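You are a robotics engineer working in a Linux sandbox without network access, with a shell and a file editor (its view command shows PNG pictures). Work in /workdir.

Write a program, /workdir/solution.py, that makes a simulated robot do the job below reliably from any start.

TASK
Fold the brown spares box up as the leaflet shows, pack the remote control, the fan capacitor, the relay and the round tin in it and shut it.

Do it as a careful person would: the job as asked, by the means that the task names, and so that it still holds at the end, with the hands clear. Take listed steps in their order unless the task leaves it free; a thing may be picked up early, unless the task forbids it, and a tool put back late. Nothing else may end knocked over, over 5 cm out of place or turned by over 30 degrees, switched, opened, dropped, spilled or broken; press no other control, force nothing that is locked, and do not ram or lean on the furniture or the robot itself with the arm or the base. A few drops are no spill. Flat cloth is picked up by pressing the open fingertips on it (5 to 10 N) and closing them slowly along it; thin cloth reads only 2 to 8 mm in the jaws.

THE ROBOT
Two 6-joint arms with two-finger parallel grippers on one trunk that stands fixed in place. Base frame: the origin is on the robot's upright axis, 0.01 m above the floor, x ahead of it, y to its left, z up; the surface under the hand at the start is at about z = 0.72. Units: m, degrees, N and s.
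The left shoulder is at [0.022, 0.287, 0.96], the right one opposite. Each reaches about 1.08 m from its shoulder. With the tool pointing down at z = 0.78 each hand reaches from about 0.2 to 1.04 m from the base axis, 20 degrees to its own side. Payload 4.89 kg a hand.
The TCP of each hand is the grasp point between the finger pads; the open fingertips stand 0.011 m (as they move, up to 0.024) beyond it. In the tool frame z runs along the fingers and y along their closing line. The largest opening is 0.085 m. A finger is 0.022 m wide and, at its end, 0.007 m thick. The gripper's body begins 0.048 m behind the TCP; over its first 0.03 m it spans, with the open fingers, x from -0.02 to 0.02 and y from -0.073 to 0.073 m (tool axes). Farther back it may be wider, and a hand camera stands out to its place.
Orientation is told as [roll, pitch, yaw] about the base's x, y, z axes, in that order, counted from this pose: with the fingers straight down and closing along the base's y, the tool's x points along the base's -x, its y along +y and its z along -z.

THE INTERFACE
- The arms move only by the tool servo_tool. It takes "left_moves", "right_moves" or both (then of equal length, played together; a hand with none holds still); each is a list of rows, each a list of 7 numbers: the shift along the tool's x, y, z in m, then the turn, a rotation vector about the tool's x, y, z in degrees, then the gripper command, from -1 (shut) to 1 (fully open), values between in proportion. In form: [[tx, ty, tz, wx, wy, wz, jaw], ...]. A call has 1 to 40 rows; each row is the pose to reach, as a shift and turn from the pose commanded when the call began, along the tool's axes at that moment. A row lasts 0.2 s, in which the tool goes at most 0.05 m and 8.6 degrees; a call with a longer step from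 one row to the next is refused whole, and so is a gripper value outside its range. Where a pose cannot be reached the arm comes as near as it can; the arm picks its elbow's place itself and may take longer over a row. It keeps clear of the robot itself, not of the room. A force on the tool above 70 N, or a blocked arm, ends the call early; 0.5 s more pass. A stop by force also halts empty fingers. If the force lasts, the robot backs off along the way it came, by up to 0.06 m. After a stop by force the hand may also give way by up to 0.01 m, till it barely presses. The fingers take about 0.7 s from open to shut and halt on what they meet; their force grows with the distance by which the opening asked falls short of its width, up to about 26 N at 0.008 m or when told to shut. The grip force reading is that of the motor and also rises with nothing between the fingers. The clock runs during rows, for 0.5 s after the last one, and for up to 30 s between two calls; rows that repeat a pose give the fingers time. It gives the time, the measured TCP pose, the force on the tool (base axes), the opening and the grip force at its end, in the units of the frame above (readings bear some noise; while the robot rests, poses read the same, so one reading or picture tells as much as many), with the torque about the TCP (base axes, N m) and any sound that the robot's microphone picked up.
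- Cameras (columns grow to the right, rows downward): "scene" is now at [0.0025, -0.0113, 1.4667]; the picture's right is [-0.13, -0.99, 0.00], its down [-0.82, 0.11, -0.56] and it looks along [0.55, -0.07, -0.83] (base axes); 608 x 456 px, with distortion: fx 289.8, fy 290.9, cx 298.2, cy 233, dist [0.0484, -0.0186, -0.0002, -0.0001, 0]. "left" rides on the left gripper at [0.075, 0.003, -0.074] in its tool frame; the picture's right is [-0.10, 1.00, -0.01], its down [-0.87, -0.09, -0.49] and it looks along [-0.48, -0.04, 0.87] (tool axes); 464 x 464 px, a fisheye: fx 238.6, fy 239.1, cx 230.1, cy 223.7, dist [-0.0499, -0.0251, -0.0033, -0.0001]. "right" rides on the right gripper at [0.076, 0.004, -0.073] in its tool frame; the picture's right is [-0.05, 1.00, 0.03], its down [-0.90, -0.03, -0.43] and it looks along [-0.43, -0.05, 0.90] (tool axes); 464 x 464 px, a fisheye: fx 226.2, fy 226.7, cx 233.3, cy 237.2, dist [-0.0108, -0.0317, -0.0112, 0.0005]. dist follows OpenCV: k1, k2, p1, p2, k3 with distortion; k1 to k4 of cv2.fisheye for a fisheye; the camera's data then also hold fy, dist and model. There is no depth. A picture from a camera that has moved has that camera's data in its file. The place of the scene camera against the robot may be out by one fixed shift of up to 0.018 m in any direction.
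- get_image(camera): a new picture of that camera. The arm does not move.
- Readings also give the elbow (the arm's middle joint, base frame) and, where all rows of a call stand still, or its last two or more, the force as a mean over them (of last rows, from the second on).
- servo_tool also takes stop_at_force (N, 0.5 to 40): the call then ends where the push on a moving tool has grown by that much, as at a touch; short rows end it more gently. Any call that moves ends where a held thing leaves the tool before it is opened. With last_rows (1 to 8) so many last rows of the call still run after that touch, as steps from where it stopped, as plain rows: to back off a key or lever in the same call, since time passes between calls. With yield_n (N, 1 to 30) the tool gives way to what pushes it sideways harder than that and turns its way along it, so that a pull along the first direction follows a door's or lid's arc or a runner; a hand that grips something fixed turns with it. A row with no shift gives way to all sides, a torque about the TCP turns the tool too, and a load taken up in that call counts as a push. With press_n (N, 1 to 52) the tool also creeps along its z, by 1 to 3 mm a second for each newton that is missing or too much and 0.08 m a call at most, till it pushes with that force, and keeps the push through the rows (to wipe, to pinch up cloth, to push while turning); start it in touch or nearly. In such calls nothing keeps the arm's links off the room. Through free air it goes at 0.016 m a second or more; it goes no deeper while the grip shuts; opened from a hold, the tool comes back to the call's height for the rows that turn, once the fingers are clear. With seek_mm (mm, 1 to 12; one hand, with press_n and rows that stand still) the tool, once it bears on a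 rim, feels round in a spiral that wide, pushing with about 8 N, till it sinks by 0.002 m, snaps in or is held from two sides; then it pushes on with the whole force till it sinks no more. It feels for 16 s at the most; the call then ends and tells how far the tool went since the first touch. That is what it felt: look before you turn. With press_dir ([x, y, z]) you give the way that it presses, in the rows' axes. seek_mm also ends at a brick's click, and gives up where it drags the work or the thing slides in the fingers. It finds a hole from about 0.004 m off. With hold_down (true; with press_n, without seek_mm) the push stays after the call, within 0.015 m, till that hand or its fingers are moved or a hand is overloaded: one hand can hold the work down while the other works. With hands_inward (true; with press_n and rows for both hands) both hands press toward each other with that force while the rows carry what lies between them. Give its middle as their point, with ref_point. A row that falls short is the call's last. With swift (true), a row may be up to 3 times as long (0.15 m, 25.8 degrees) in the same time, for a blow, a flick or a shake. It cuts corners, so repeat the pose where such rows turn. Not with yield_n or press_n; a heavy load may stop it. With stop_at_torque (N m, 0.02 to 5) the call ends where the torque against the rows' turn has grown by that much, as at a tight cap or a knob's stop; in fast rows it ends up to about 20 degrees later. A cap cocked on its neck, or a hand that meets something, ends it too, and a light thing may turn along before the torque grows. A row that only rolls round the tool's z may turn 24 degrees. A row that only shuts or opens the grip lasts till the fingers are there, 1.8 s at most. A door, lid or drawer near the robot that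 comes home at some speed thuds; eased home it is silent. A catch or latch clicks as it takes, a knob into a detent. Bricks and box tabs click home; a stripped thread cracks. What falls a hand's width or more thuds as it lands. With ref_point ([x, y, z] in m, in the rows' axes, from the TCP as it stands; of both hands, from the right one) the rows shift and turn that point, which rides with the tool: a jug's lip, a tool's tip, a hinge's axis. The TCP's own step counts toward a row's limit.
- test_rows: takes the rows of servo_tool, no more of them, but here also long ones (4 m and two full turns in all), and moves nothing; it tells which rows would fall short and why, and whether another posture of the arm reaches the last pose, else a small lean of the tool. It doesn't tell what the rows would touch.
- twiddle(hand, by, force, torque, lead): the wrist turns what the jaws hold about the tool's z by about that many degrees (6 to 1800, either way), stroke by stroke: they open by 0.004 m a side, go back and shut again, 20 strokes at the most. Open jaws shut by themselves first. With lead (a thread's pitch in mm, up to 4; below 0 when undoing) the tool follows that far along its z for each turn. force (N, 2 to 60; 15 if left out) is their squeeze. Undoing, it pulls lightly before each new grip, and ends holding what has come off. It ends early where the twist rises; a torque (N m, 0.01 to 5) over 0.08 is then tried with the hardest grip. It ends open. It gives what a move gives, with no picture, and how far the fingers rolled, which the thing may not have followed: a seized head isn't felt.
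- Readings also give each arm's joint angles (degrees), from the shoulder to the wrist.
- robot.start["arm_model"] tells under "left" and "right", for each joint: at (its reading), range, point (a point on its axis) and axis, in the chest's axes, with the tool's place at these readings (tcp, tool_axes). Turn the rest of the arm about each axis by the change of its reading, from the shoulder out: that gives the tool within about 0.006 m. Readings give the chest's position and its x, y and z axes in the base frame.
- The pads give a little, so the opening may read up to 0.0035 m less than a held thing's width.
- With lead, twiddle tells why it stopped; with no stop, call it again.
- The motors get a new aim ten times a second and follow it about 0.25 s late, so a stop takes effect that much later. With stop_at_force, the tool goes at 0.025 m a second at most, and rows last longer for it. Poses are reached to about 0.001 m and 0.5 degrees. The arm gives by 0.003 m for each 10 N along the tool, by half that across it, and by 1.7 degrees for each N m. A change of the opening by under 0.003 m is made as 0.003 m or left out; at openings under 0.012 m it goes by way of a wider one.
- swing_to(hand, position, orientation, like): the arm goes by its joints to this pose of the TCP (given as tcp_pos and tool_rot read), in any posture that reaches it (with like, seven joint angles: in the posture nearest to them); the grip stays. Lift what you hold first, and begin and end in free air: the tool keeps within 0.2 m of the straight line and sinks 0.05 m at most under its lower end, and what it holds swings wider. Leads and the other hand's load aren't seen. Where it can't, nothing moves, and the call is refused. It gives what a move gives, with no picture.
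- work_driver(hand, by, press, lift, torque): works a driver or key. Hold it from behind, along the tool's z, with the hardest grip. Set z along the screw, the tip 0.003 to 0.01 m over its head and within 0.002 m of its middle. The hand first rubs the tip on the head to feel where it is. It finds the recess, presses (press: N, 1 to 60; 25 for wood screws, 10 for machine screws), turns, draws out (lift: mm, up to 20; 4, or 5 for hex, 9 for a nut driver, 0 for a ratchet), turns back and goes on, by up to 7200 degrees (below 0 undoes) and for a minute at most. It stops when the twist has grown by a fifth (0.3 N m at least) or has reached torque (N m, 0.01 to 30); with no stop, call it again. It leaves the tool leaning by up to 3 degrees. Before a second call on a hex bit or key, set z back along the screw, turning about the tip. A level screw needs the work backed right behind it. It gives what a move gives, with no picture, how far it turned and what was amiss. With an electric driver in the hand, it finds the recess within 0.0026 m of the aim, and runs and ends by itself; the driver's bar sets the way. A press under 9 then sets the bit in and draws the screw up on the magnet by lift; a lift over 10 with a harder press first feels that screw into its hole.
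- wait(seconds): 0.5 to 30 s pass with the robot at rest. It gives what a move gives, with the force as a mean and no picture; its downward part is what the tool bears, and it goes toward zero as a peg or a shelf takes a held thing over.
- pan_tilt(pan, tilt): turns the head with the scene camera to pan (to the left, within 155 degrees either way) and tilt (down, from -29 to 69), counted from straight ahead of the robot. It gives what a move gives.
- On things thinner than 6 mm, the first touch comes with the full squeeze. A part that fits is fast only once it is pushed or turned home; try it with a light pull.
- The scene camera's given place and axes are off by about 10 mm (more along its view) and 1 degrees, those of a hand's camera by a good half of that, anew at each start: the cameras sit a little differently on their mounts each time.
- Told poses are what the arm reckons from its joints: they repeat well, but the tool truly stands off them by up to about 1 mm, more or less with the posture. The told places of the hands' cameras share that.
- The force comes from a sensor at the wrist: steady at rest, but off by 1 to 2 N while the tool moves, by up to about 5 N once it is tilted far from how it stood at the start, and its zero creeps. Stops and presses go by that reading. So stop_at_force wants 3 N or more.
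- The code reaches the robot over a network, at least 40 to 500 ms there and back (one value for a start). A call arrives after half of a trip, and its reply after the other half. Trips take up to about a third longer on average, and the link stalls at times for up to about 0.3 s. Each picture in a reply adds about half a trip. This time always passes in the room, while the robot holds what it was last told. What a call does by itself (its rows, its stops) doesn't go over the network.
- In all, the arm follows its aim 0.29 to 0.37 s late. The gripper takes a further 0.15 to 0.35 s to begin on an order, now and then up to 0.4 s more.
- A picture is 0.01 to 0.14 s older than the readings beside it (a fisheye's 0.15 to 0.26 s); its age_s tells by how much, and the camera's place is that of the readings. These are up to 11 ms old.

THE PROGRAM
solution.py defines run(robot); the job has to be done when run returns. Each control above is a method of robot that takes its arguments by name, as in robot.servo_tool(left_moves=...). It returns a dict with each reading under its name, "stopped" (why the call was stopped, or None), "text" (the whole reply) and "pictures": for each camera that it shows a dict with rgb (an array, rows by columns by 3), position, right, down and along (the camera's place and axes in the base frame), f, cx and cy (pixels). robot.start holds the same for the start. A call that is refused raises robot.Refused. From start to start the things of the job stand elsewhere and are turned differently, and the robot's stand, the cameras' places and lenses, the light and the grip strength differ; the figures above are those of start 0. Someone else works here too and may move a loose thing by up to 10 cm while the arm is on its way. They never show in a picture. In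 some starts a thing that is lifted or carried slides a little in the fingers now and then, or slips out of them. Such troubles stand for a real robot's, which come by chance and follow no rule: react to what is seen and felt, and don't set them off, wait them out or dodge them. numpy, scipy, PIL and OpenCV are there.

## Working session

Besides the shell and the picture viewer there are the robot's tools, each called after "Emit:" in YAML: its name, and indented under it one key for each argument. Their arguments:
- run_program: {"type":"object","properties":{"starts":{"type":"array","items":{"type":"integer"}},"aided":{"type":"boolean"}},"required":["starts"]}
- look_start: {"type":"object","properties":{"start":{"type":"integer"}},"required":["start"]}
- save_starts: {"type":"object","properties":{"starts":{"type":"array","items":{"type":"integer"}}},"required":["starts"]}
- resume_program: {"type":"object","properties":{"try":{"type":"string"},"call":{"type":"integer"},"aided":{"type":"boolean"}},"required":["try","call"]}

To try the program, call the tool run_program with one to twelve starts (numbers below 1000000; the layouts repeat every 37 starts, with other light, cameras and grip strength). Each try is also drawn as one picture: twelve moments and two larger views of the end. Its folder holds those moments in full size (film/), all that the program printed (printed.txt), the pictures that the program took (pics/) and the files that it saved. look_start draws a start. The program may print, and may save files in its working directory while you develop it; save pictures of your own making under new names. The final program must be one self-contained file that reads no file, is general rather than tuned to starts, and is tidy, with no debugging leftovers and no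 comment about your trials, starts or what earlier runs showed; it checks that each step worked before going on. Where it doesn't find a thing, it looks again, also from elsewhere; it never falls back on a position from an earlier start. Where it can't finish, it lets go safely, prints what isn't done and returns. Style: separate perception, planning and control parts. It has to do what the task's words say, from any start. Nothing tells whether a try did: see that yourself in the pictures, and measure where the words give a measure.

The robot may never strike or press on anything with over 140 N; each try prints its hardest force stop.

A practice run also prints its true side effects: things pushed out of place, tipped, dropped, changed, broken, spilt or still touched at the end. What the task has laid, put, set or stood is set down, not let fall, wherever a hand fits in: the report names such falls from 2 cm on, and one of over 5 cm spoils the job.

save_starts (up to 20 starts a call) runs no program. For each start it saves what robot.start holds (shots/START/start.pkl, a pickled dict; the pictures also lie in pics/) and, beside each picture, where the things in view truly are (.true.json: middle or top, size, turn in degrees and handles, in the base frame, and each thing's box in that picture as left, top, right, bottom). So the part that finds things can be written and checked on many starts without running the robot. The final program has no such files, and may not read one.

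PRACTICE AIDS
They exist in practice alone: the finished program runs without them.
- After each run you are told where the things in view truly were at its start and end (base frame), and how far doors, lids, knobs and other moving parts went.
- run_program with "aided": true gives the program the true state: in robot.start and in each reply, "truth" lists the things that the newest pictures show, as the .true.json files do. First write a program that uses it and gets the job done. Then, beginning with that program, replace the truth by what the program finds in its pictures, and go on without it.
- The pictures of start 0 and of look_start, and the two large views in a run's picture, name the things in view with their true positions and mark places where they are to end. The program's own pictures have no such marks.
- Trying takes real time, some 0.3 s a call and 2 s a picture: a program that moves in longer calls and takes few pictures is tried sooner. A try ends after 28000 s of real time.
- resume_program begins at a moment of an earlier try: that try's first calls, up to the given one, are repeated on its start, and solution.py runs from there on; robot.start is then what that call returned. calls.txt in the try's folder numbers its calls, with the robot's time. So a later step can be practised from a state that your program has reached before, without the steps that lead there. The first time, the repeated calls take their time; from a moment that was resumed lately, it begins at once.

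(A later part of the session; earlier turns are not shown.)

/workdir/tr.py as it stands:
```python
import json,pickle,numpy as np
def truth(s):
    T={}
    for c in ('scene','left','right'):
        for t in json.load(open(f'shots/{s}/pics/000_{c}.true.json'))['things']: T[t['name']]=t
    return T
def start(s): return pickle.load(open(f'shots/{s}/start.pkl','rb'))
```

```bash
cd /workdir && sed -n 1,14p src/1_perception.py && cat build.py && cat spy.py 2>/dev/null | head -150; ls; cat dev.py
```

```text
# ======================================================================================
# Perception
# ======================================================================================

TABLE_GUESS = 725.0
CARD_WARMTH = 0.3


def unclipped(rgb):
    """A picture with the red put back that overexposed card has lost."""
    red, green, blue = np.moveaxis(rgb, -1, 0)
    clipped = np.clip((red / max(np.percentile(red, 99), 205) - 0.96) / 0.025, 0, 1)
"""build.py final | build.py [last=N] [from=RUNPREFIX:STEP] [tries=N]"""
import sys,glob,base64,pickle,os
src=''.join(open(f).read() for f in sorted(glob.glob('src/*.py')))
if sys.argv[1:]==['final']: open('solution.py','w').write(src); sys.exit()
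o=dict(a.split('=') for a in sys.argv[1:]); snap=None
if 'from' in o:
    exec(src+open('spy.py').read().replace('def print(','def _p(')); d,i=o['from'].split(':'); d=glob.glob(f'runs/{d}')[0]
    b=pickle.load(open(d+'/dev.pkl','rb'))['snaps'][int(i)]; snap=base64.b64encode(b); print(os.path.basename(d),'call',pickle.loads(b)['n'])
open('solution.py','w').write(src+open('spy.py').read()+(open(o['exp']).read() if 'exp' in o else '')+f"EXP_AT = {o.get('at',0)}\nSNAP = {snap!r}\nCHEAT = {o.get('cheat',0)}\nLAST = {o.get('last',99)}\nATTEMPTS = {o.get('tries','ATTEMPTS')}\n")


# ---------------- development wrapper ----------------
import base64, builtins, pickle, sys, time, traceback, types
np.set_printoptions(precision=1, suppress=True, linewidth=200)
_m = sys.modules['sol'] = types.ModuleType('sol')
for _n, _c in list(globals().items()):
    if isinstance(_c, type) and _c.__module__ == Box.__module__ and _c is not Box: _c.__module__ = 'sol'; setattr(_m, _n, _c)
Box.__module__ = 'sol'; _m.Box = Box
SH = dict(zip(list(PANELS)[1:], 'LS RS LFE RFE FW WT IW LBE RBE BW LID LW RW FL'.split()))
TN = {n: 'brown spares box ' + {'left_wing': 'left lid wing', 'right_wing': 'right lid wing', 'flap': 'lid flap'}.get(n, n.replace('_', ' ')) for n in SH}
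def log(*a): open('log.txt', 'a').write(' '.join(map(str, a)) + '\n')
def print(*a): log('PRINT', *a); builtins.print(*a)
def V(v): return '(' + ' '.join(f'{x:.1f}' for x in v) + ')'
class Spy:
    def __init__(s, robot, n):
        s.r, s.n, s.Refused, s.start, s.T, s.shown, s.box, s.job, s.views = robot, n, robot.Refused, robot.start, {}, {}, None, None, []
        if 'left_tcp_pos' not in s.start: s.start = robot.wait(seconds=.5); s.n += 1
        s.truth(s.start)
    def truth(s, r):
        t = r.get('truth')
        if not t: return
        T = {x['name']: x for x in (t.get('things', t) if isinstance(t, dict) else t)}; s.T.update(T)
        A, B = [], []
        if 'brown spares box' in T: b = T['brown spares box']; A.append((0, 0)); B.append(b['centre'][:2])
        for n in ('back_wall', 'left_side', 'right_side', 'front_wall'):
            if TN[n] in T: A.append(PANELS[n].crease); B.append(T[TN[n]]['pivot'][:2])
        if len(A) > 3:
            A = np.array(A, float); B = np.array(B) * 1000; a = A - A.mean(0); c = B - B.mean(0); b = s.T.get('brown spares box')
            yaw = np.degrees(np.arctan2((a[:, 0] * c[:, 1] - a[:, 1] * c[:, 0]).sum(), (a * c).sum())); o = B.mean(0) - turn(Z, yaw)[:2, :2] @ A.mean(0)
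            s.box = Box(x=o[0], y=o[1], yaw=yaw, z=s.box['z'] if s.box else (sum(b['foot_top_z']) + b['centre'][2]) / 3 * 1000 - 1.5)
        if s.box: s.box = s.box.changed(**{n: s.T[TN[n]]['now'] for n in SH if TN[n] in s.T})
    def __getattr__(s, name):
        def call(**kw):
            s.n += 1; r = getattr(s.r, name)(**kw); s.truth(r)
            b = s.box or s.job.box
            if name in ('servo_tool', 'wait') and b:
                out = f"  {s.n} "
                for h in HANDS:
                    F = b.frame.R.T @ r[h + '_ft_force']
                    if h + '_moves' in kw:
                        R = Rotation.from_euler('xyz', r[h + '_tool_rot'], degrees=True).as_matrix() @ DOWN; w = r[h + '_grip_width'] * 1000
                        out += f"{h[0].upper()}{V(b.frame.inverse()(Pose(np.array(r[h + '_tcp_pos']) * 1000, R, np.clip(w, 0, 85)).tip))}" + (f'w{w:.1f}' if w > 1.5 else '') + (f'F{V(F)} ' if abs(F).max() > 2.5 else ' ')
                    elif abs(F - s.shown.get(h, 0)).max() > 5: out += f'F{h[0]}{V(F)} '
                    else: continue
                    s.shown[h] = F
                out += ''.join(f'{k}={kw[k]} ' for k in ('press_n', 'stop_at_force', 'seconds') if k in kw)
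                if s.box:
                    for n in SH:
                        if abs(b[n] - s.shown.get(n, 0)) > 1.5: out += f'{SH[n]}={b[n]:.0f} '; s.shown[n] = b[n]
                    p = s.shown.setdefault('box', b); d = np.r_[p.frame.inverse()(b.frame.o)[:2], b['yaw'] - p['yaw']]
                    if abs(d * (1, 1, 2)).max() > 1.5: out += f'moved{V(d)} '; s.shown['box'] = b
                    if s.T['brown spares box']['tilt'] > 1: out += f"tilt{s.T['brown spares box']['tilt']} "
                    for n in ('remote control', 'fan capacitor', 'relay', 'round tin', 'blue picking tray'):
                        if n in s.T:
                            c = np.array(s.T[n]['centre']) * 1000
                            if abs(c - s.shown.setdefault(n, c)).max() > 1.5: out += f"{n.split()[-1]}{V(b.frame.inverse()(c))}{s.T[n]['yaw'] - b['yaw']:.0f}/{s.T[n]['tilt']} "; s.shown[n] = c
                ex = [l for l in r['text'].split('\n') if not l.startswith(('left_', 'right_', 'chest', 'head', 'clock', 'left joints', 'right joints', 'stops so far'))]
                if out.split()[1:] != ['seconds=0.5'] or ex: log(out + ('!! ' + ' / '.join(ex) if ex else ''))
            return r
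        return call
def err(spy, box):
    if not spy.box: return ' '.join(f'{SH[n]}={box[n]:.0f}' for n in SH if box[n] > 2 and box[n] != 89.6)
    t = spy.box
    return f"err{V(np.r_[t.frame.inverse()(box.frame.o), box['yaw'] - t['yaw']])} " + ' '.join(f'{SH[n]}={box[n]:.0f}/{t[n]:.0f}' for n in SH if abs(box[n] - t[n]) > 2)
def run(robot):
    snap = SNAP and pickle.loads(base64.b64decode(SNAP)); t0 = time.time()
    spy = Spy(robot, snap['n'] if snap else 0); job = spy.job = Job(spy); ALL = LOW_HOLDS[LEFT] + LOW_HOLDS[RIGHT] + BACK_HOLDS + WALL_GRIPS; snaps = {}; rec = []
    if snap:
        job.__dict__.update(snap['job']); job.holds = {h: ALL[i] for h, i in snap['holds'].items()}; job.hands.aim = snap['aim']; job.hands.mounts = snap['mounts']; job.hands.pressing = set(job.holds)
    def view(camera, view=job.hands.view):
        v = view(camera)
        rec.append(dict(camera=camera, picture={k: x for k, x in v.picture.items() if k != 'rgb'}, poses={h: job.hands.measured(h) for h in HANDS}, mount=v.mount, belief=job.box, true=spy.box, T=dict(spy.T), step=i, n=spy.n))
        return v
    job.hands.view = view
    def locate_(box, v, loose, unknown, locate=locate):
        f = locate(box, v, loose, unknown); rec[-1].update(loose=loose, unknown=unknown)
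        log(f' LOOK{len(rec) - 1}', f and err(spy, f), *(f'{SH[n]}:{f[n]:.1f}' for n in unknown if f))
        if CHEAT and spy.box and (not f or remoteness(f, spy.box) > 3.5 or any(abs(f[n] - spy.box[n]) > 3 for n in (*loose, *unknown))):
            log('  CHEAT'); return box.changed(**{n: spy.box[n] for n in ('x', 'y', 'yaw', *loose, *unknown)})
        return f
    def true_item(n):
        t = spy.T[n]; return Block(Frame(np.array(t['centre']) * 1000, turn(Z, t['yaw'])), np.array(t['size']) * 1000 - Y * ITEMS[n].pins)
    def item_err(n, f):
        if not f or n not in spy.T: return f'{n}:{f and V(f.frame.o)}'
        t = true_item(n); return f"{n}:{V(np.r_[t.frame.inverse()(f.frame.o), (turn_between(t.frame.R, f.frame.R)[2] + 90) % 180 - 90, (f.size - t.size)[:2]])}"
    def find_items_(views, names, *a, find_items=find_items):
        f = find_items(views, names, *a); rec[-1].update(items=names, count=len(views), args=a)
        log(f' ITEMS{len(rec) - 1}', *(item_err(n, f.get(n)) for n in names))
        return {n: true_item(n) for n in names} if CHEAT > 1 else f
    def confirm_item_(v, n, item, confirm_item=confirm_item):
        f = confirm_item(v, n, item); rec[-1].update(confirm=(n, item)); log(f' CONFIRM{len(rec) - 1}', item_err(n, f))
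        return f if CHEAT < 2 else np.linalg.norm(true_item(n).frame.o - item.frame.o) < 4 and item
    globals().update(locate=locate_, find_items=find_items_, confirm_item=confirm_item_)
    try:
        for i, (label, step) in enumerate(job.steps()):
            if snap and i < snap['i']: continue
            snaps[i] = pickle.dumps(dict(i=i, n=spy.n, job={k: v for k, v in job.__dict__.items() if k not in ('hands', 'holds')}, aim=job.hands.aim, mounts=job.hands.mounts,
                                         holds={h: k for h, x in job.holds.items() for k, y in enumerate(ALL) if x is y}))
            if i > LAST: break
            if 'experiment' in globals() and i >= EXP_AT: experiment(job, spy); break
            log(f"STEP {i} {label} call={spy.n} t={job.hands.reading['clock']:.0f}/{time.time() - t0:.0f}")
            ok = attempt(job, label, step)
            log(' END', ok, job.box and err(spy, job.box))
            if not ok: break
        else: log(f"ALL DONE t={job.hands.reading['clock']:.0f}/{time.time() - t0:.0f}")
    except Exception: log('CRASH', traceback.format_exc())
    pickle.dump(dict(snaps=snaps, rec=rec), open('dev.pkl', 'wb'))
L
LL
P
build.py
cam.py
dev.py
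dry.py
e.py
ed.py
ev.py
lib0.py
lib1.py
maps.py
mk_scene.py
mock.out
mock.py
mont.py
ov.py
pics
runs
scenes.pkl
shots
show.py
solution.py
spy.py
src
st1.py
start0
t1.py
t2.py
t3.py
t4.py
t5.py
tr.py
v
x1.py
import os; os.environ["OMP_NUM_THREADS"]=os.environ["OPENBLAS_NUM_THREADS"]="1"
import os,time,lib0,sys,glob,pickle
from tr import *
exec(''.join(open(f).read() for f in sorted(glob.glob('src/*.py'))))
np.set_printoptions(precision=2,suppress=True,linewidth=200)
def rpose(r,h): return Pose(np.array(r[h+'_tcp_pos'])*1000,Rotation.from_euler('xyz',r[h+'_tool_rot'],degrees=True).as_matrix()@DOWN,min(85,r[h+'_grip_width']*1000))
def rballs(r):
    return np.vstack([np.vstack([a.pads,a.body]) for a in [Arm(h,rpose(r,h)) for h in HANDS]])
def tbox(s):
    o,R=lib0.boxpose({'truth':list(truth(s).values())}); return Box(x=o[0],y=o[1],z=o[2],yaw=np.degrees(np.arctan2(R[1,0],R[0,0])))
def montage(ims,cols,scale=1,out='v/a.png'):
    h=max(i.shape[0] for i in ims); w=max(i.shape[1] for i in ims)
    ims=[cv2.copyMakeBorder(i,0,h-i.shape[0],0,w-i.shape[1],0) for i in ims]; ims+=[ims[0]*0]*(-len(ims)%cols)
    cv2.imwrite(out,cv2.resize(np.vstack([np.hstack(ims[i:i+cols]) for i in range(0,len(ims),cols)]),None,fx=scale,fy=scale,interpolation=cv2.INTER_AREA))
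def bgr(v): return np.ascontiguousarray(np.asarray(v.picture['rgb'])[...,::-1])
def draw(box,v,snap=3,scale=2):
    im=cv2.resize(bgr(v),None,fx=scale,fy=scale); c=Contour(box,v); P=lambda q:tuple(np.int32(((q+.5)*scale-.5).round()))
    for q,a in zip(c.pixels,c.against_room): cv2.circle(im,P(q),2,(0,0,255) if a else (255,0,0),-1)
    c.snap(snap)
    for q,e in zip(c.pixels,c.errors(box)): cv2.circle(im,P(q),2,(0,255,0) if abs(e)<1.2 else (0,255,255),-1)
    im[cv2.resize(v.clear,None,fx=scale,fy=scale)<.9]//=2
    return im
exec(open('spy.py').read().replace('def print(','def _p(').replace('def run(','def _run('))
def load(d):
    d=glob.glob(f'runs/{d}')[0] if not d.startswith('runs') else d; D=pickle.load(open(d+'/dev.pkl','rb'))
    F=sorted((f for f in glob.glob(d+'/pics/*.png') if '/000_' not in f),key=lambda f:int(os.path.basename(f).split('_')[0]))[-len(D['rec']):]
    for r,f in zip(D['rec'],F): assert r['camera'] in os.path.basename(f); r['file']=f
    return D
def mkview(r,mount=None):
    return View({**r['picture'],'rgb':cv2.imread(r['file'])[...,::-1]},np.vstack([Arm(h,p).balls for h,p in r['poses'].items()]),r['mount'] if mount is None else mount)
```

```bash
cd /workdir && python3 build.py cheat=2 tries=2 && cat mock.py | head -70 && (python3 mock.py > mock.out 2>&1 &)
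```

```text
"""Kinematic dry run of the whole job on a layout."""
from dev import *
import dev,builtins
SC=pickle.load(open('scenes.pkl','rb'))
class Mock:
    class Refused(Exception): pass
    def __init__(s,n):
        r=start(n); s.P={h:rpose(r,h) for h in HANDS}; s.t=s.least=s.calls=0; s.worst={}; s.job=None; s.start=s.reply()
    def reply(s):
        r=dict(stopped=None,text='')
        for h,p in s.P.items(): r.update({h+'_tcp_pos':p.p/1000,h+'_tool_rot':Rotation.from_matrix(p.R@DOWN).as_euler('xyz',degrees=True),h+'_grip_width':p.w/1000,h+'_ft_force':[0,0,0]})
        return r
    def note(s,k,v): s.worst[k]=min(s.worst.get(k,999),v)
    def servo_tool(s,left_moves=None,right_moves=None,**kw):
        M={h:m for h,m in zip(HANDS,(left_moves,right_moves)) if m}; P0=dict(s.P); n=len(list(M.values())[0]); assert 0<n<=40
        for i in range(n):
            for h,m in M.items():
                r=np.array(m[i]); q=Pose(P0[h].p+P0[h].R@r[:3]*1000,P0[h].R@turn(r[3:6],1),max(s.least,(r[6]+1)*42.5))
                assert np.linalg.norm(q.p-s.P[h].p)<50 and np.linalg.norm(turn_between(q.R,s.P[h].R))<8.6
                s.P[h]=q
            A={h:Arm(h,s.P[h]) for h in HANDS}; s.note('gap',gap(A[LEFT].balls,A[RIGHT].balls))
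            for h in M:
                a=A[h]; s.note('far',a.far_slack); s.note('near',a.near_slack); s.note('roll',176-abs(a.roll))
                for k,b in zip(('leaf','bin'),s.job.planner.obstacles): s.note(k,b.clearance(a.balls)+6)
        if 'press_n' in kw:
            for h in M:
                if s.P[h].tip[2]-s.job.box['z']<30: s.P[h]=s.P[h].shifted(z=s.job.box['z']+3.5-Arm(h,s.P[h]).pads[:,2].min())
        s.t+=n*.2+.8; s.calls+=1; return s.reply()
    def wait(s,seconds): s.t+=seconds; return s.reply()
def why(pl,box,hand,stroke):
    W={}; b=box
    def note(k,v): W[k]=min(W.get(k,999),v)
    for i,mv in enumerate(stroke):
        b=b.changed(**mv.folds); p=b.frame(mv.poses[-1]); note(f'card{i}',b.clearance(placed(hand_balls(max(4,round(p.w)))[1],p))+2)
        for p in mv.poses:
            a=Arm(hand,box.frame(p)); note('far',a.far_slack-8); note('near',a.near_slack-15); note('roll',170-abs(a.roll)); note('tab',(a.body[:,2]-a.body[:,3]).min()-pl.table-2)
            for k,o in zip(('leaf','bin','tray'),pl.obstacles+pl.loaded_tray): note(k,o.clearance(a.balls))
    return ','.join(f'{k}{v:.0f}' for k,v in W.items() if v<0) or 'ok'
def explain(self,box,ways,stage=Planner.stage):
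    ways=[[{h:list(S) for h,S in d.items()} for d in w] for w in ways]
    try: return stage(self,box,ways)
    except Failed:
        if os.environ.get('WHY'):
            for d in sum(ways,[]):
                for h,S in d.items(): print('  ',h,' | '.join(why(self,box,h,s) for s in S[:int(os.environ['WHY'])]))
        raise
Planner.stage=explain
def mock_items(n,job,m):
    T=truth(n)
    dev.find_items=lambda v,names,*a:{k:Block(Frame(np.array(T[k]['centre'])*1000,turn(Z,T[k]['yaw'])),np.array(T[k]['size'])*1000-Y*ITEMS[k].pins) for k in names}
    dev.confirm_item=lambda v,k,item:item
    pu=job.pick_up
    def pick_up(h,k,p):
        m.ev.append(f'{h[0]}:{k.split()[-1][:3]}:{job.next_grasps()[1][0][0]:.0f}'); m.least=p.w-10
        try: return pu(h,k,p)
        finally: m.least=0
    job.pick_up=pick_up
def dry(n,verbose=False):
    m=Mock(n); job=m.job=Job(m); b=tbox(n); sc=SC[n%37]
    dev.find_leaflet=lambda *a:Block(Frame(*sc[0]),sc[1]); dev.find_tray=lambda *a:Block(Frame(*sc[2]),sc[3])
    dev.find_blank=lambda *a:(1,b); dev.fit=lambda box,views,*a,**k:(box,[1]*len(views)); dev.search_box=dev.locate=lambda box,*a:box
    class V: fisheye=True
    job.hands.view=lambda *a:V
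    ev=m.ev=[]; sl=job.slide; vf=job.view_from
    def slide(p,*a): q=b.frame.inverse()(p.frame.o); ev.append(f"slide({q[0]:.0f},{q[1]:.0f},{p['yaw']-b['yaw']:.0f})"); sl(p,*a)
    def view_from(*a,**k):
        v=vf(*a,**k)
        if v is None: ev.append('noview')
        return v
    job.slide=slide; job.view_from=view_from; out=f'{n}:'; t0=time.time()
```

Emit:
run_program:
  starts: [0,7,26,4]
  aided: true

```text
start 0: the program ran to its end; ended at 981 s after 452 calls; force stops 0; side effects: none; picture: runs/054_start0/film.png
truly, at the start (base frame, m): brown spares box middle [0.591, 0.076, 0.722], turned -42.0 degrees; remote control middle [0.401, -0.284, 0.734], turned 19.0 degrees; brown spares box inside top [0.592, 0.077, 0.723], turned -42.0 degrees; fan capacitor middle [0.484, -0.319, 0.734], turned 119.0 degrees; relay middle [0.481, -0.221, 0.735], turned 114.0 degrees; round tin middle [0.435, -0.167, 0.734], turned -117.0 degrees; brown spares box back wall middle [0.657, 0.149, 0.722], turned to -0.0 degrees (shut 90.0, open 0.0); brown spares box left back ear middle [0.565, 0.231, 0.722], turned to 0.0 degrees (shut 90.0, open 0.0); brown spares box left side middle [0.499, 0.158, 0.722], turned to -0.0 degrees (shut 90.0, open 0.0); brown spares box lid middle [0.719, 0.218, 0.722], turned to -0.0 degrees (shut 90.0, open 0.0); brown spares box right back ear middle [0.747, 0.066, 0.722], turned to 0.0 degrees (shut 90.0, open 0.0); brown spares box right side middle [0.682, -0.007, 0.722], turned to 0.0 degrees (shut 90.0, open 0.0); brown spares box front wall middle [0.525, 0.003, 0.722], turned to -0.0 degrees (shut 90.0, open 0.0); blue picking tray middle [0.443, -0.261, 0.726], turned -160.0 degrees; brown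 spares box left lid wing middle [0.638, 0.295, 0.722], turned to 0.0 degrees (shut 90.0, open 0.0); brown spares box wall top middle [0.505, -0.019, 0.722], turned to -0.0 degrees (shut 90.0, open 0.0)
truly, at the end (base frame, m): brown spares box middle [0.589, 0.067, 0.722], turned -12.0 degrees; remote control middle [0.598, 0.106, 0.733], turned 78.0 degrees; brown spares box inside top [0.59, 0.069, 0.723], turned -12.0 degrees; fan capacitor middle [0.533, 0.055, 0.733], turned 78.0 degrees; relay middle [0.588, 0.044, 0.734], turned 78.0 degrees; round tin middle [0.639, 0.033, 0.733], turned -102.0 degrees; brown spares box right lid wing middle [0.68, 0.049, 0.754], turned to 88.7 degrees (shut 90.0, open 0.0); brown spares box lid middle [0.59, 0.072, 0.774], turned to 90.8 degrees (shut 90.0, open 0.0); brown spares box wall top middle [0.575, 0.0, 0.775], turned to 84.1 degrees (shut 90.0, open 0.0); brown spares box right side middle [0.684, 0.046, 0.749], turned to 89.3 degrees (shut 90.0, open 0.0); brown spares box right front ear middle [0.641, -0.014, 0.749], turned to 89.6 degrees (shut 90.0, open 0.0); brown spares box lid flap middle [0.576, 0.007, 0.751], turned to 89.4 degrees (shut 90.0, open 0.0); brown spares box inner wall middle [0.576, 0.004, 0.75], turned to 95.1 degrees (shut 90.0, open 0.0); brown spares box front wall middle [0.574, -0.003, 0.749], turned to 89.5 degrees (shut 90.0, open 0.0); brown spares box right back ear middle [0.67, 0.12, 0.749], turned to 89.6 degrees (shut 90.0, open 0.0); brown spares box back wall middle [0.604, 0.137, 0.749], turned to 90.0 degrees (shut 90.0, open 0.0)
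truly, parts that move: brown spares box back wall turns from 90 (shut) to 0 (open) degrees: -0 at the start, -0.3 to 90.5 on the way, 90 at the end; brown spares box left back ear turns from 90 (shut) to 0 (open) degrees: 0 at the start, -27.9 to 157 on the way, 89.6 at the end; brown spares box left side turns from 90 (shut) to 0 (open) degrees: -0 at the start, -0 to 146.7 on the way, 89.1 at the end; brown spares box lid turns from 90 (shut) to 0 (open) degrees: -0 at the start, -1.8 to 90.8 on the way, 90.8 at the end; brown spares box right back ear turns from 90 (shut) to 0 (open) degrees: 0 at the start, -26 to 157 on the way, 89.6 at the end; brown spares box right side turns from 90 (shut) to 0 (open) degrees: 0 at the start, 0 to 145.6 on the way, 89.3 at the end; brown spares box front wall turns from 90 (shut) to 0 (open) degrees: -0 at the start, -0 to 92.2 on the way, 89.5 at the end; brown spares box left lid wing turns from 90 (shut) to 0 (open) degrees: 0 at the start, 0 to 159.5 on the way, 93.8 at the end

start 7: the program ran to its end; ended at 357 s after 148 calls; force stops 0; side effects: none; picture: runs/054_start7/film.png
truly, at the start (base frame, m): brown spares box middle [0.446, 0.588, 0.736], turned -2.0 degrees; remote control middle [0.433, 0.22, 0.747], turned 50.0 degrees; brown spares box inside top [0.446, 0.589, 0.737], turned -2.0 degrees; fan capacitor middle [0.355, 0.193, 0.748], turned 171.0 degrees; relay middle [0.401, 0.156, 0.75], turned 140.0 degrees; round tin middle [0.464, 0.102, 0.748], turned -6.0 degrees; blue picking tray middle [0.427, 0.185, 0.74], turned 64.0 degrees; brown spares box left side middle [0.323, 0.591, 0.736], turned to 0.0 degrees (shut 90.0, open 0.0); brown spares box front wall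 middle [0.443, 0.489, 0.736], turned to -0.0 degrees (shut 90.0, open 0.0); brown spares box left front ear middle [0.32, 0.494, 0.736], turned to -0.0 degrees (shut 90.0, open 0.0); brown spares box wall top middle [0.442, 0.46, 0.736], turned to -0.0 degrees (shut 90.0, open 0.0); brown spares box inner wall middle [0.442, 0.43, 0.736], turned to -0.0 degrees (shut 90.0, open 0.0); brown spares box back wall middle [0.449, 0.686, 0.736], turned to -0.0 degrees (shut 90.0, open 0.0); brown spares box left back ear middle [0.326, 0.689, 0.736], turned to 0.0 degrees (shut 90.0, open 0.0); brown spares box right side middle [0.569, 0.584, 0.736], turned to 0.0 degrees (shut 90.0, open 0.0); brown spares box right front ear middle [0.566, 0.487, 0.736], turned to -0.0 degrees (shut 90.0, open 0.0)
truly, at the end (base frame, m): brown spares box middle [0.446, 0.588, 0.736], turned -2.0 degrees; remote control middle [0.433, 0.22, 0.747], turned 50.0 degrees; brown spares box inside top [0.446, 0.59, 0.737], turned -2.0 degrees; fan capacitor middle [0.355, 0.193, 0.748], turned 171.0 degrees; relay middle [0.401, 0.156, 0.75], turned 140.0 degrees; round tin middle [0.464, 0.102, 0.748], turned -6.0 degrees; brown spares box back wall middle [0.449, 0.686, 0.736], turned to 0.0 degrees (shut 90.0, open 0.0); brown spares box left back ear middle [0.344, 0.688, 0.762], turned to -13.1 degrees (shut 90.0, open 0.0); brown spares box left side middle [0.348, 0.591, 0.763], turned to 87.0 degrees (shut 90.0, open 0.0); brown spares box right back ear middle [0.555, 0.682, 0.761], turned to -12.4 degrees (shut 90.0, open 0.0); brown spares box left front ear middle [0.339, 0.494, 0.762], turned to -13.1 degrees (shut 90.0, open 0.0); brown spares box right side middle [0.547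, 0.585, 0.762], turned to 81.3 degrees (shut 90.0, open 0.0); brown spares box lid middle [0.451, 0.779, 0.736], turned to -0.0 degrees (shut 90.0, open 0.0); brown spares box right front ear middle [0.516, 0.515, 0.767], turned to 85.1 degrees (shut 90.0, open 0.0); brown spares box front wall middle [0.444, 0.49, 0.736], turned to 0.0 degrees (shut 90.0, open 0.0); brown spares box left lid wing middle [0.339, 0.785, 0.736], turned to 0.0 degrees (shut 90.0, open 0.0)
truly, parts that move: brown spares box left side turns from 90 (shut) to 0 (open) degrees: 0 at the start, 0 to 146.4 on the way, 87 at the end; brown spares box front wall turns from 90 (shut) to 0 (open) degrees: -0 at the start, -0 to 0.1 on the way, 0 at the end; brown spares box left front ear turns from 90 (shut) to 0 (open) degrees: -0 at the start, -27.9 to -0 on the way, -13.1 at the end; brown spares box wall top turns from 90 (shut) to 0 (open) degrees: -0 at the start, -0 to -0 on the way, -0 at the end; brown spares box inner wall turns from 90 (shut) to 0 (open) degrees: -0 at the start, -0 to -0 on the way, -0 at the end; brown spares box back wall turns from 90 (shut) to 0 (open) degrees: -0 at the start, -0.1 to -0 on the way, 0 at the end; brown spares box left back ear turns from 90 (shut) to 0 (open) degrees: 0 at the start, -27.9 to 0 on the way, -13.1 at the end; brown spares box right side turns from 90 (shut) to 0 (open) degrees: 0 at the start, 0 to 145.9 on the way, 81.3 at the end
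fold in the left front ear: a pose was out of reach
fold in the left front ear: a pose was out of reach

start 26: the program ran to its end; ended at 466 s after 242 calls; force stops 0; side effects: none; picture: runs/054_start26/film.png
truly, at the start (base frame, m): brown spares box middle [0.527, 0.258, 0.733], turned -8.0 degrees; remote control middle [0.662, -0.234, 0.745], turned 153.0 degrees; brown spares box inside top [0.527, 0.26, 0.735], turned -8.0 degrees; fan capacitor middle [0.614, -0.138, 0.745], turned -26.0 degrees; relay middle [0.597, -0.21, 0.747], turned 162.0 degrees; round tin middle [0.566, -0.252, 0.744], turned -146.0 degrees; brown spares box right front ear middle [0.636, 0.145, 0.733], turned to -0.0 degrees (shut 90.0, open 0.0); brown spares box front wall middle [0.514, 0.161, 0.733], turned to -0.0 degrees (shut 90.0, open 0.0); blue picking tray middle [0.621, -0.207, 0.737], turned -30.0 degrees; brown spares box wall top middle [0.51, 0.131, 0.733], turned to -0.0 degrees (shut 90.0, open 0.0); brown spares box right side middle [0.649, 0.242, 0.733], turned to 0.0 degrees (shut 90.0, open 0.0); brown spares box inner wall middle [0.506, 0.102, 0.733], turned to -0.0 degrees (shut 90.0, open 0.0); box leaflet middle [0.835, 0.298, 0.864], turned -88.0 degrees; brown spares box right back ear middle [0.662, 0.338, 0.733], turned to 0.0 degrees (shut 90.0, open 0.0); brown spares box back wall middle [0.54, 0.355, 0.733], turned to -0.0 degrees (shut 90.0, open 0.0); brown spares box left front ear middle [0.392, 0.178, 0.733], turned to -0.0 degrees (shut 90.0, open 0.0)
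truly, at the end (base frame, m): brown spares box middle [0.532, 0.26, 0.733], turned -9.0 degrees; remote control middle [0.662, -0.234, 0.745], turned 153.0 degrees; brown spares box inside top [0.532, 0.262, 0.735], turned -9.0 degrees; fan capacitor middle [0.614, -0.138, 0.745], turned -26.0 degrees; relay middle [0.597, -0.21, 0.747], turned 162.0 degrees; round tin middle [0.566, -0.252, 0.744], turned -146.0 degrees; brown spares box left back ear middle [0.443, 0.373, 0.759], turned to -13.1 degrees (shut 90.0, open 0.0); brown spares box back wall middle [0.548, 0.357, 0.733], turned to -0.0 degrees (shut 90.0, open 0.0); brown spares box left side middle [0.434, 0.276, 0.76], turned to 83.3 degrees (shut 90.0, open 0.0); brown spares box left front ear middle [0.45, 0.201, 0.763], turned to 83.1 degrees (shut 90.0, open 0.0); brown spares box right back ear middle [0.653, 0.338, 0.758], turned to -11.0 degrees (shut 90.0, open 0.0); brown spares box lid middle [0.563, 0.449, 0.733], turned to -0.0 degrees (shut 90.0, open 0.0); brown spares box right side middle [0.631, 0.244, 0.76], turned to 80.3 degrees (shut 90.0, open 0.0); brown spares box left lid wing middle [0.453, 0.47, 0.733], turned to 0.0 degrees (shut 90.0, open 0.0); brown spares box right front ear middle [0.591, 0.178, 0.764], turned to 84.1 degrees (shut 90.0, open 0.0); brown spares box front wall middle [0.516, 0.163, 0.733], turned to 0.2 degrees (shut 90.0, open 0.0)
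truly, parts that move: brown spares box right front ear turns from 90 (shut) to 0 (open) degrees: -0 at the start, -24.9 to 146 on the way, 84.1 at the end; brown spares box front wall turns from 90 (shut) to 0 (open) degrees: -0 at the start, -0.1 to 10.2 on the way, 0.2 at the end; brown spares box wall top turns from 90 (shut) to 0 (open) degrees: -0 at the start, -1.5 to 11.8 on the way, -1.5 at the end; brown spares box right side turns from 90 (shut) to 0 (open) degrees: 0 at the start, 0 to 145.1 on the way, 80.3 at the end; brown spares box inner wall turns from 90 (shut) to 0 (open) degrees: -0 at the start, -0.1 to 145.2 on the way, 50.6 at the end; brown spares box right back ear turns from 90 (shut) to 0 (open) degrees: 0 at the start, -24.8 to 0 on the way, -11 at the end; brown spares box back wall turns from 90 (shut) to 0 (open) degrees: -0 at the start, -0 to -0 on the way, -0 at the end; brown spares box left front ear turns from 90 (shut) to 0 (open) degrees: -0 at the start, -27.9 to 144.2 on the way, 83.1 at the end
fold up the left side: the fold isn't seen to have stayed
fold up the front wall: the fold isn't seen to have stayed
fold up the front wall: the fold isn't seen to have stayed

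start 4: the program ran to its end; ended at 1205 s after 543 calls; force stops 0; side effects: none; picture: runs/054_start4/film.png
truly, at the start (base frame, m): brown spares box middle [0.845, 0.256, 0.732], turned -2.0 degrees; remote control middle [0.591, -0.082, 0.742], turned -65.0 degrees; brown spares box inside top [0.845, 0.258, 0.733], turned -2.0 degrees; fan capacitor middle [0.677, -0.112, 0.743], turned 88.0 degrees; relay middle [0.63, -0.158, 0.745], turned -71.0 degrees; round tin middle [0.566, -0.177, 0.742], turned -74.0 degrees; blue picking tray middle [0.61, -0.111, 0.736], turned 108.0 degrees; brown spares box left front ear middle [0.718, 0.163, 0.732], turned to -0.0 degrees (shut 90.0, open 0.0); brown spares box left side middle [0.721, 0.26, 0.732], turned to 0.0 degrees (shut 90.0, open 0.0); brown spares box left back ear middle [0.725, 0.358, 0.732], turned to 0.0 degrees (shut 90.0, open 0.0); brown spares box front wall middle [0.841, 0.158, 0.732], turned to -0.0 degrees (shut 90.0, open 0.0); brown spares box wall top middle [0.84, 0.128, 0.732], turned to -0.0 degrees (shut 90.0, open 0.0); brown spares box inner wall middle [0.839, 0.098, 0.732], turned to -0.0 degrees (shut 90.0, open 0.0)
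truly, at the end (base frame, m): brown spares box middle [0.823, 0.211, 0.732], turned 13.0 degrees; remote control middle [0.815, 0.25, 0.742], turned -76.0 degrees; brown spares box inside top [0.823, 0.212, 0.733], turned 13.0 degrees; fan capacitor middle [0.776, 0.179, 0.743], turned 104.0 degrees; relay middle [0.832, 0.193, 0.744], turned -77.0 degrees; round tin middle [0.885, 0.203, 0.742], turned -31.0 degrees; brown spares box left lid wing middle [0.717, 0.261, 0.837], turned to 91.9 degrees (shut 90.0, open 0.0); brown spares box lid flap middle [0.809, 0.271, 0.914], turned to 50.4 degrees (shut 90.0, open 0.0); brown spares box lid middle [0.802, 0.302, 0.838], turned to 50.1 degrees (shut 90.0, open 0.0); brown spares box left back ear middle [0.742, 0.262, 0.758], turned to 89.3 degrees (shut 90.0, open 0.0); brown spares box left side middle [0.729, 0.189, 0.758], turned to 89.6 degrees (shut 90.0, open 0.0); brown spares box back wall middle [0.803, 0.297, 0.752], turned to 50.3 degrees (shut 90.0, open 0.0); brown spares box wall top middle [0.839, 0.144, 0.785], turned to 86.5 degrees (shut 90.0, open 0.0); brown spares box inner wall middle [0.838, 0.148, 0.759], turned to 92.7 degrees (shut 90.0, open 0.0); brown spares box right side middle [0.917, 0.233, 0.758], turned to 89.6 degrees (shut 90.0, open 0.0)
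truly, parts that move: brown spares box left front ear turns from 90 (shut) to 0 (open) degrees: -0 at the start, -27.9 to 145.6 on the way, 89.6 at the end; brown spares box left side turns from 90 (shut) to 0 (open) degrees: 0 at the start, 0 to 146.6 on the way, 89.6 at the end; brown spares box left back ear turns from 90 (shut) to 0 (open) degrees: 0 at the start, -27.9 to 160.5 on the way, 89.3 at the end; brown spares box front wall turns from 90 (shut) to 0 (open) degrees: -0 at the start, -0 to 92.9 on the way, 89.5 at the end; brown spares box wall top turns from 90 (shut) to 0 (open) degrees: -0 at the start, -0.7 to 94.2 on the way, 86.5 at the end; brown spares box inner wall turns from 90 (shut) to 0 (open) degrees: -0 at the start, -0.5 to 121 on the way, 92.7 at the end; brown spares box right front ear turns from 90 (shut) to 0 (open) degrees: -0 at the start, -23.3 to 143.8 on the way, 89.6 at the end; brown spares box back wall turns from 90 (shut) to 0 (open) degrees: -0 at the start, -0.3 to 90.5 on the way, 50.3 at the end
shut the box: the fold isn't seen to have stayed
shut the box: the fold isn't seen to have stayed
```

```bash
cd /workdir && cat > S <<'E'
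#!/bin/bash
W=${W:-170} ./L "$@" | grep -v '^  [0-9]* [LR]([^)]*)\(w[0-9.]*\)\? *$'
E
chmod +x S; ./S 054_start0 10; echo; ./S 054_start7 3
```

```text
STEP 10 fold in the lid's right wing call=237 t=531/782
  238 R(-0.1 -67.8 6.2)w9.4F(1.1 0.4 3.1) press_n=2 
  239 R(0.1 -67.6 7.1)w30.4 WT=87 
  247 R(1.9 -67.8 6.6)w9.4 IW=94 moved(-0.5 1.6 0.5) 
  248 R(2.4 -67.9 6.8)w9.4 moved(-4.2 -8.4 45.1) 
  249 R(2.6 -68.1 6.4)w9.4F(-7.3 -4.8 27.3) press_n=25 
  251 L(117.0 167.6 232.1)w85.0F(-2.6 1.1 3.7) 
 LOOK23 err(0.4 -0.6 -0.1 0.1) WT=90/87 IW=90/94
  254 L(117.1 167.5 232.1)w85.0F(-2.4 1.3 3.7) 
  255 L(141.2 213.8 138.8)w30.0F(-1.9 0.4 4.1) 
  256 L(141.7 214.4 137.4)w30.0F(-1.6 0.1 4.0) 
  257 L(123.1 177.5 101.9)w12.1F(-1.7 0.6 3.8) 
  258 L(122.7 177.2 101.8)w2.7F(-2.4 0.2 4.0) 
  259 L(81.6 156.6 123.0)w3.1 RW=110 
  261 L(107.0 157.4 122.1)w2.7F(-1.5 0.5 2.7) RW=62 
  262 L(107.7 157.5 121.4)w25.0 RW=59 
 LOOK24 err(0.5 0.0 -0.1 -0.3) WT=90/87 IW=90/94 RW:58.1
  269 L(138.5 202.2 136.7)w37.4F(-1.3 -0.6 3.1) 
  270 L(138.0 172.5 109.1)w37.4F(-0.7 -0.2 3.5) 
  271 L(91.7 168.4 109.4)w38.6F(0.8 0.5 3.6) RW=109 
  272 L(79.7 169.5 105.7)w21.1F(-0.2 0.0 4.2) Fr(-2.0 -0.4 23.3) RW=139 moved(-0.8 1.3 1.2) !! stopped in row 5 (left hand): the held thing left the tool; the commanded p
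  273 L(75.7 171.1 102.1)w12.5F(-0.8 3.2 5.8) LID=-2 RW=160 
  274 seconds=6 RW=158 
  275 L(131.2 192.9 142.0)w47.6F(-1.1 -0.3 2.7) RW=89 
  276 L(131.3 192.8 142.0)w47.6F(-1.2 -0.3 2.6) 
 LOOK25 err(-0.0 0.0 -0.1 -0.2) WT=90/87 IW=90/94 RW:90.3
 END True err(-0.0 0.0 -0.1 -0.2) WT=90/87 IW=90/94

STEP 3 fold in the right front ear call=84 t=198/269
  85 R(-0.1 -44.8 11.2) press_n=2 
  93 L(-96.6 1.8 6.7)w2.8 LS=90 
  94 L(-96.3 1.7 6.7)w2.8 moved(-2.5 -3.3 -15.0) 
  95 L(-96.3 1.8 7.2)w30.0 LS=87 
  101 L(0.2 47.1 6.6)F(-0.1 -4.8 31.5) press_n=30 
 LOOK12 err(0.1 0.3 -0.5 0.1) 
  110 R(66.5 -40.2 15.4)F(-2.8 0.6 0.1) RS=83 RFE=146 
  111 seconds=4 
  112 R(66.0 -95.9 15.6) RS=81 RFE=85 
 LOOK13 err(0.6 -0.4 -0.5 0.3) RFE=81/85 RFE:81.0
  CHEAT
 END True err(0.0 0.0 -0.5 0.0) 
```

View /workdir/runs/054_start0/film.png

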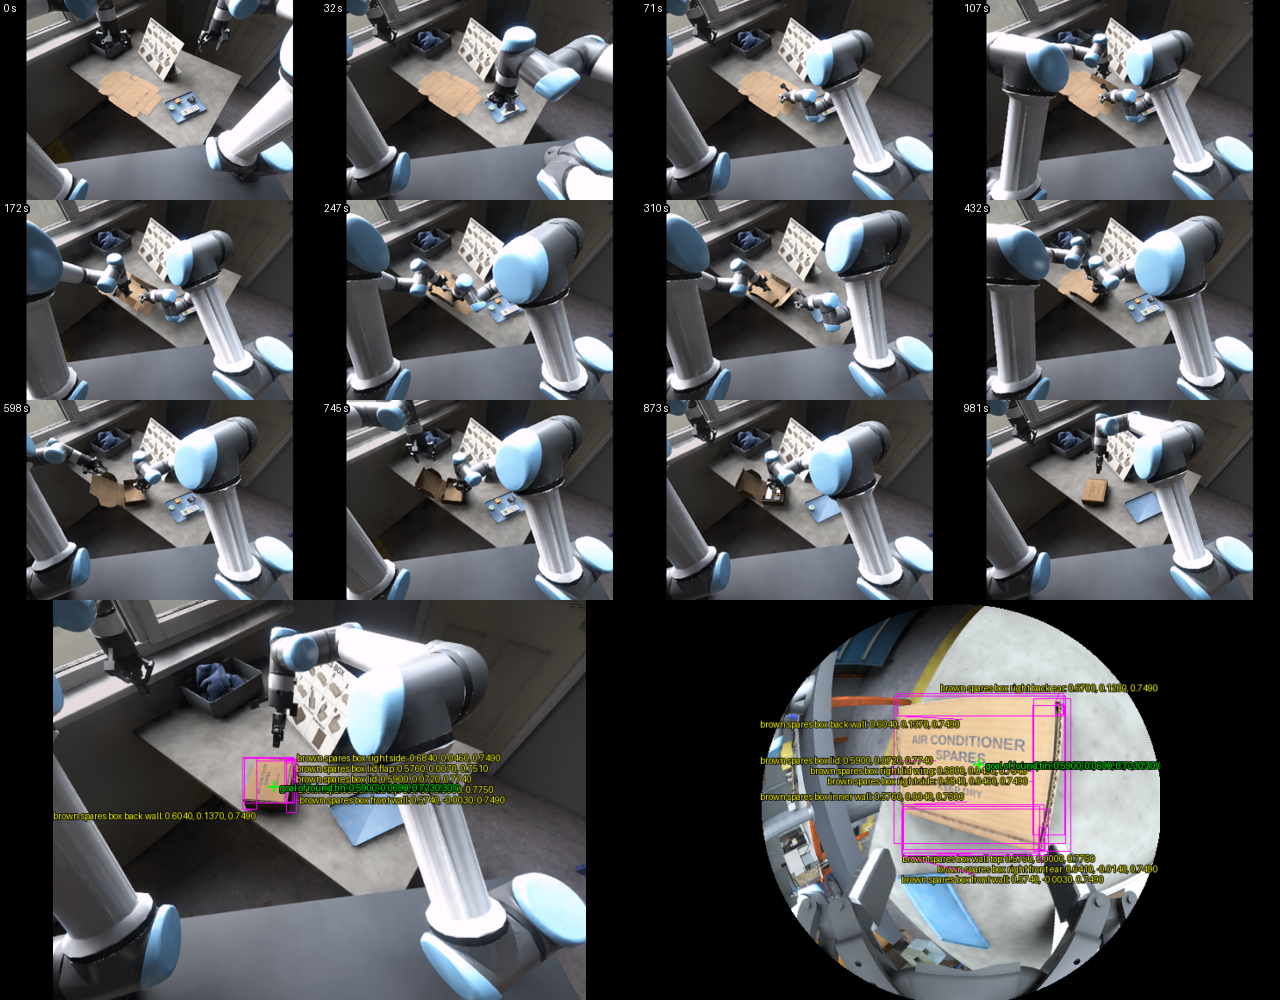

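```bash
cd /workdir && ./S 054_start0 12 17 | grep -v 'w85.0F' | cut -c1-150; echo; W=400 ./S 054_start7 4 | head -20
```

```text
STEP 12 fold in the lid's flap call=321 t=713/1054
  327 L(-9.0 184.5 138.4)w3.1F(-1.0 -3.9 -2.6) LID=3 FL=112 
  328 seconds=3 
  329 L(-8.7 202.8 153.7)w3.1 LID=1 FL=64 
  330 L(-8.6 202.5 153.5)w25.0F(1.4 -2.9 -1.3) 
 LOOK29 err(-0.5 -0.1 -0.1 -0.3) WT=90/85 IW=90/95 FL:63.2
 END True err(-0.5 -0.1 -0.1 -0.3) WT=90/85 IW=90/95
STEP 13 pack the remote control call=335 t=746/1109
  336 R(0.9 -68.1 6.3)w9.4 press_n=2 moved(-3.3 -2.0 1.3) 
 LOOK30 err(0.7 0.5 -0.1 0.2) WT=90/84 IW=90/95
 ITEMS34 remote control:None fan capacitor:None relay:None round tin:None
 CONFIRM35 remote control:None
  367 R(-102.6 -402.3 15.9)w53.0 stop_at_force=4.0 
  369 R(-102.5 -402.6 81.7)w41.3 control(-109.8 -390.8 80.8)31/0 
  370 R(12.2 38.7 80.7)w41.3 control(-1.0 38.9 76.8)90/4 
  371 R(13.9 39.1 19.3)w41.3 stop_at_force=4.0 control(-0.0 39.1 15.8)90/3 !! stopped in row 18 (right hand): the force on the tool changed by as much
  372 R(13.9 39.1 20.8)w49.1 control(-0.0 39.1 12.8)90/0 
 END True err(0.7 0.5 -0.1 0.2) WT=90/84 IW=90/95
STEP 14 pack the fan capacitor call=373 t=812/1171
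 LOOK36 err(1.2 -0.8 -0.1 0.3) WT=90/84 IW=90/95
 CONFIRM37 fan capacitor:None
  383 R(-21.7 -408.6 16.6)w60.5 stop_at_force=4.0 
  385 R(-21.7 -409.3 83.4)w48.0 capacitor(-21.0 -408.4 82.8)131/0 
  386 R(-54.7 -24.6 82.4)w48.0 capacitor(-53.8 -24.7 81.8)90/0 
  387 R(-53.4 -24.6 17.3)w48.0 stop_at_force=4.0 capacitor(-51.8 -24.3 16.8)90/0 !! stopped in row 19 (right hand): the force on the tool changed by a
  388 R(-52.9 -21.2 19.0)w56.2 BW=41 moved(-0.8 -3.3 0.6) control(0.6 38.7 12.8)90/0 capacitor(-51.8 -24.2 12.8)91/0 
 END True err(1.8 2.1 -0.1 -0.4) WT=90/84 IW=90/95
STEP 15 pack the relay call=389 t=845/1204
 LOOK38 err(1.2 -0.3 -0.1 0.2) WT=90/84 IW=90/95
 CONFIRM39 relay:None
  399 R(-48.1 -308.2 14.5)w45.2 stop_at_force=4.0 
  401 R(-48.8 -307.8 80.6)w33.1 relay(-49.3 -308.0 82.8)125/0 
  402 R(2.6 -22.7 80.9)w33.1 relay(3.0 -22.9 82.8)90/0 
  403 R(3.9 -23.2 13.1)w33.1 stop_at_force=4.0 relay(4.2 -23.6 14.8)90/0 !! stopped in row 20 (right hand): the force on the tool changed by as much a
  404 R(3.6 -21.1 14.4)w41.3 moved(0.3 -2.4 0.0) control(0.7 39.1 12.8)90/0 capacitor(-51.7 -23.7 12.8)91/0 relay(4.4 -23.4 13.8)91/0 
 END True err(1.0 1.9 -0.1 0.4) WT=90/84 IW=90/95
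STEP 16 pack the round tin call=405 t=876/1235
 LOOK40 err(0.7 -0.6 -0.1 0.2) WT=90/84 IW=90/95 LW=97/94
 CONFIRM41 round tin:None
  416 R(-103.4 -263.0 15.3)w52.3 stop_at_force=4.0 
  418 R(-104.0 -263.0 81.8)w40.2 tin(-104.3 -263.3 81.8)-105/0 
  419 R(55.7 -22.9 82.2)w40.2 tin(55.4 -23.1 81.8)-89/0 
  420 R(56.6 -23.9 14.7)w40.2 stop_at_force=4.0 tin(56.6 -23.8 14.8)-89/0 !! stopped in row 19 (right hand): the force on the tool changed by as much 
  421 R(56.2 -22.4 16.2)w48.4 tin(56.4 -23.4 12.8)-90/0 
 END True err(0.0 0.4 -0.1 0.6) WT=90/84 IW=90/95 LW=97/94
STEP 17 shut the box call=422 t=911/1268
 LOOK42 err(-0.0 -0.6 -0.1 0.1) WT=90/84 IW=90/95 LW=97/94
  435 L(0.2 258.9 80.5)w19.5F(-1.9 -0.5 5.9) 
  436 L(-0.8 214.2 80.9)w19.5F(-2.7 -0.7 5.4) 
  437 L(0.0 68.9 89.3)w80.3F(-2.1 1.0 6.6) BW=90 LID=13 
  438 L(-0.1 40.2 63.1)w80.0F(-0.2 1.6 3.4) LID=66 control(0.2 38.2 12.8)90/0 capacitor(-52.6 -25.4 12.8)90/0 
  439 Fl(-3.2 2.9 13.0) R(0.1 -90.1 93.8)w69.8F(1.1 -6.0 -3.5) LBE=89 RBE=89 BW=84 FL=52 
  440 R(0.0 -63.4 70.2)w69.8F(2.1 -4.6 -5.5) FL=100 
  441 L(-0.4 38.8 58.1)w81.1F(-0.2 1.6 3.7) R(0.2 -67.0 64.6)w69.8 BW=87 LID=76 FL=95 !! stopped in row 6 (left hand): the held thing left the tool; t
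  442 R(0.4 -106.5 37.3)w69.8 relay(3.5 -24.5 13.8)90/0 
  443 L(-0.5 37.4 42.8)w80.0F(0.1 0.4 3.3) BW=90 LID=86 
  444 L(-0.4 37.4 37.4)w80.3F(-0.2 -0.5 4.5) LID=90 FL=90 
  450 R(68.8 -26.4 153.8)w85.0 moved(0.3 -2.8 -0.3) 
 LOOK43 err(-0.9 -1.1 -0.1 -0.0) WT=90/84 IW=90/95 RBE=92/90 LID=88/91 LW=97/94 LID:88.1
  CHEAT
 END True err(0.0 0.0 -0.1 0.0) WT=90/84 IW=90/95
ALL DONE t=980/1342

STEP 4 fold in the left front ear call=116 t=281/368
  117 L(0.4 46.0 7.2) press_n=2 
  125 L(-96.4 0.8 11.1)w2.8 LS=90 
  126 L(-96.3 1.4 11.1)w2.8 moved(0.0 1.3 15.0) 
  127 L(-96.4 1.5 11.7)w30.0 LS=87 
  133 L(-0.0 46.4 6.7)F(-1.6 -4.3 29.2) press_n=30 
 LOOK14 err(1.0 -0.1 -0.5 0.4) 
  139 R(-124.4 -90.9 83.7) !! right hand out of reach, approached as far as the arm can: row 9 (row 9: the arm would meet the other arm; short by 0.011 m and 5.0 degrees)
PRINT fold in the left front ear: a pose was out of reach
  142 L(-0.0 45.4 7.4)F(-0.1 2.3 3.0) press_n=2 
  145 L(-12.0 52.0 50.1)w8.1 !! left hand out of reach, approached as far as the arm can: row 5 (row 5: the arm would meet the other arm; short by 0.007 m and 0.0 degrees)
  146 L(-12.0 51.9 52.2)w8.1 !! left hand out of reach, approached as far as the arm can: row 1 (row 1: the arm would meet the other arm; short by 0.013 m and 0.0 degrees)
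PRINT fold in the left front ear: a pose was out of reach
  148 L(-11.9 52.0 52.3)w16.0 !! left hand out of reach, approached as far as the arm can: row 1 (row 1: the arm would meet the other arm; short by 0.008 m and 0.0 degrees)
 END False err(1.0 0.3 -0.5 0.5) 
```

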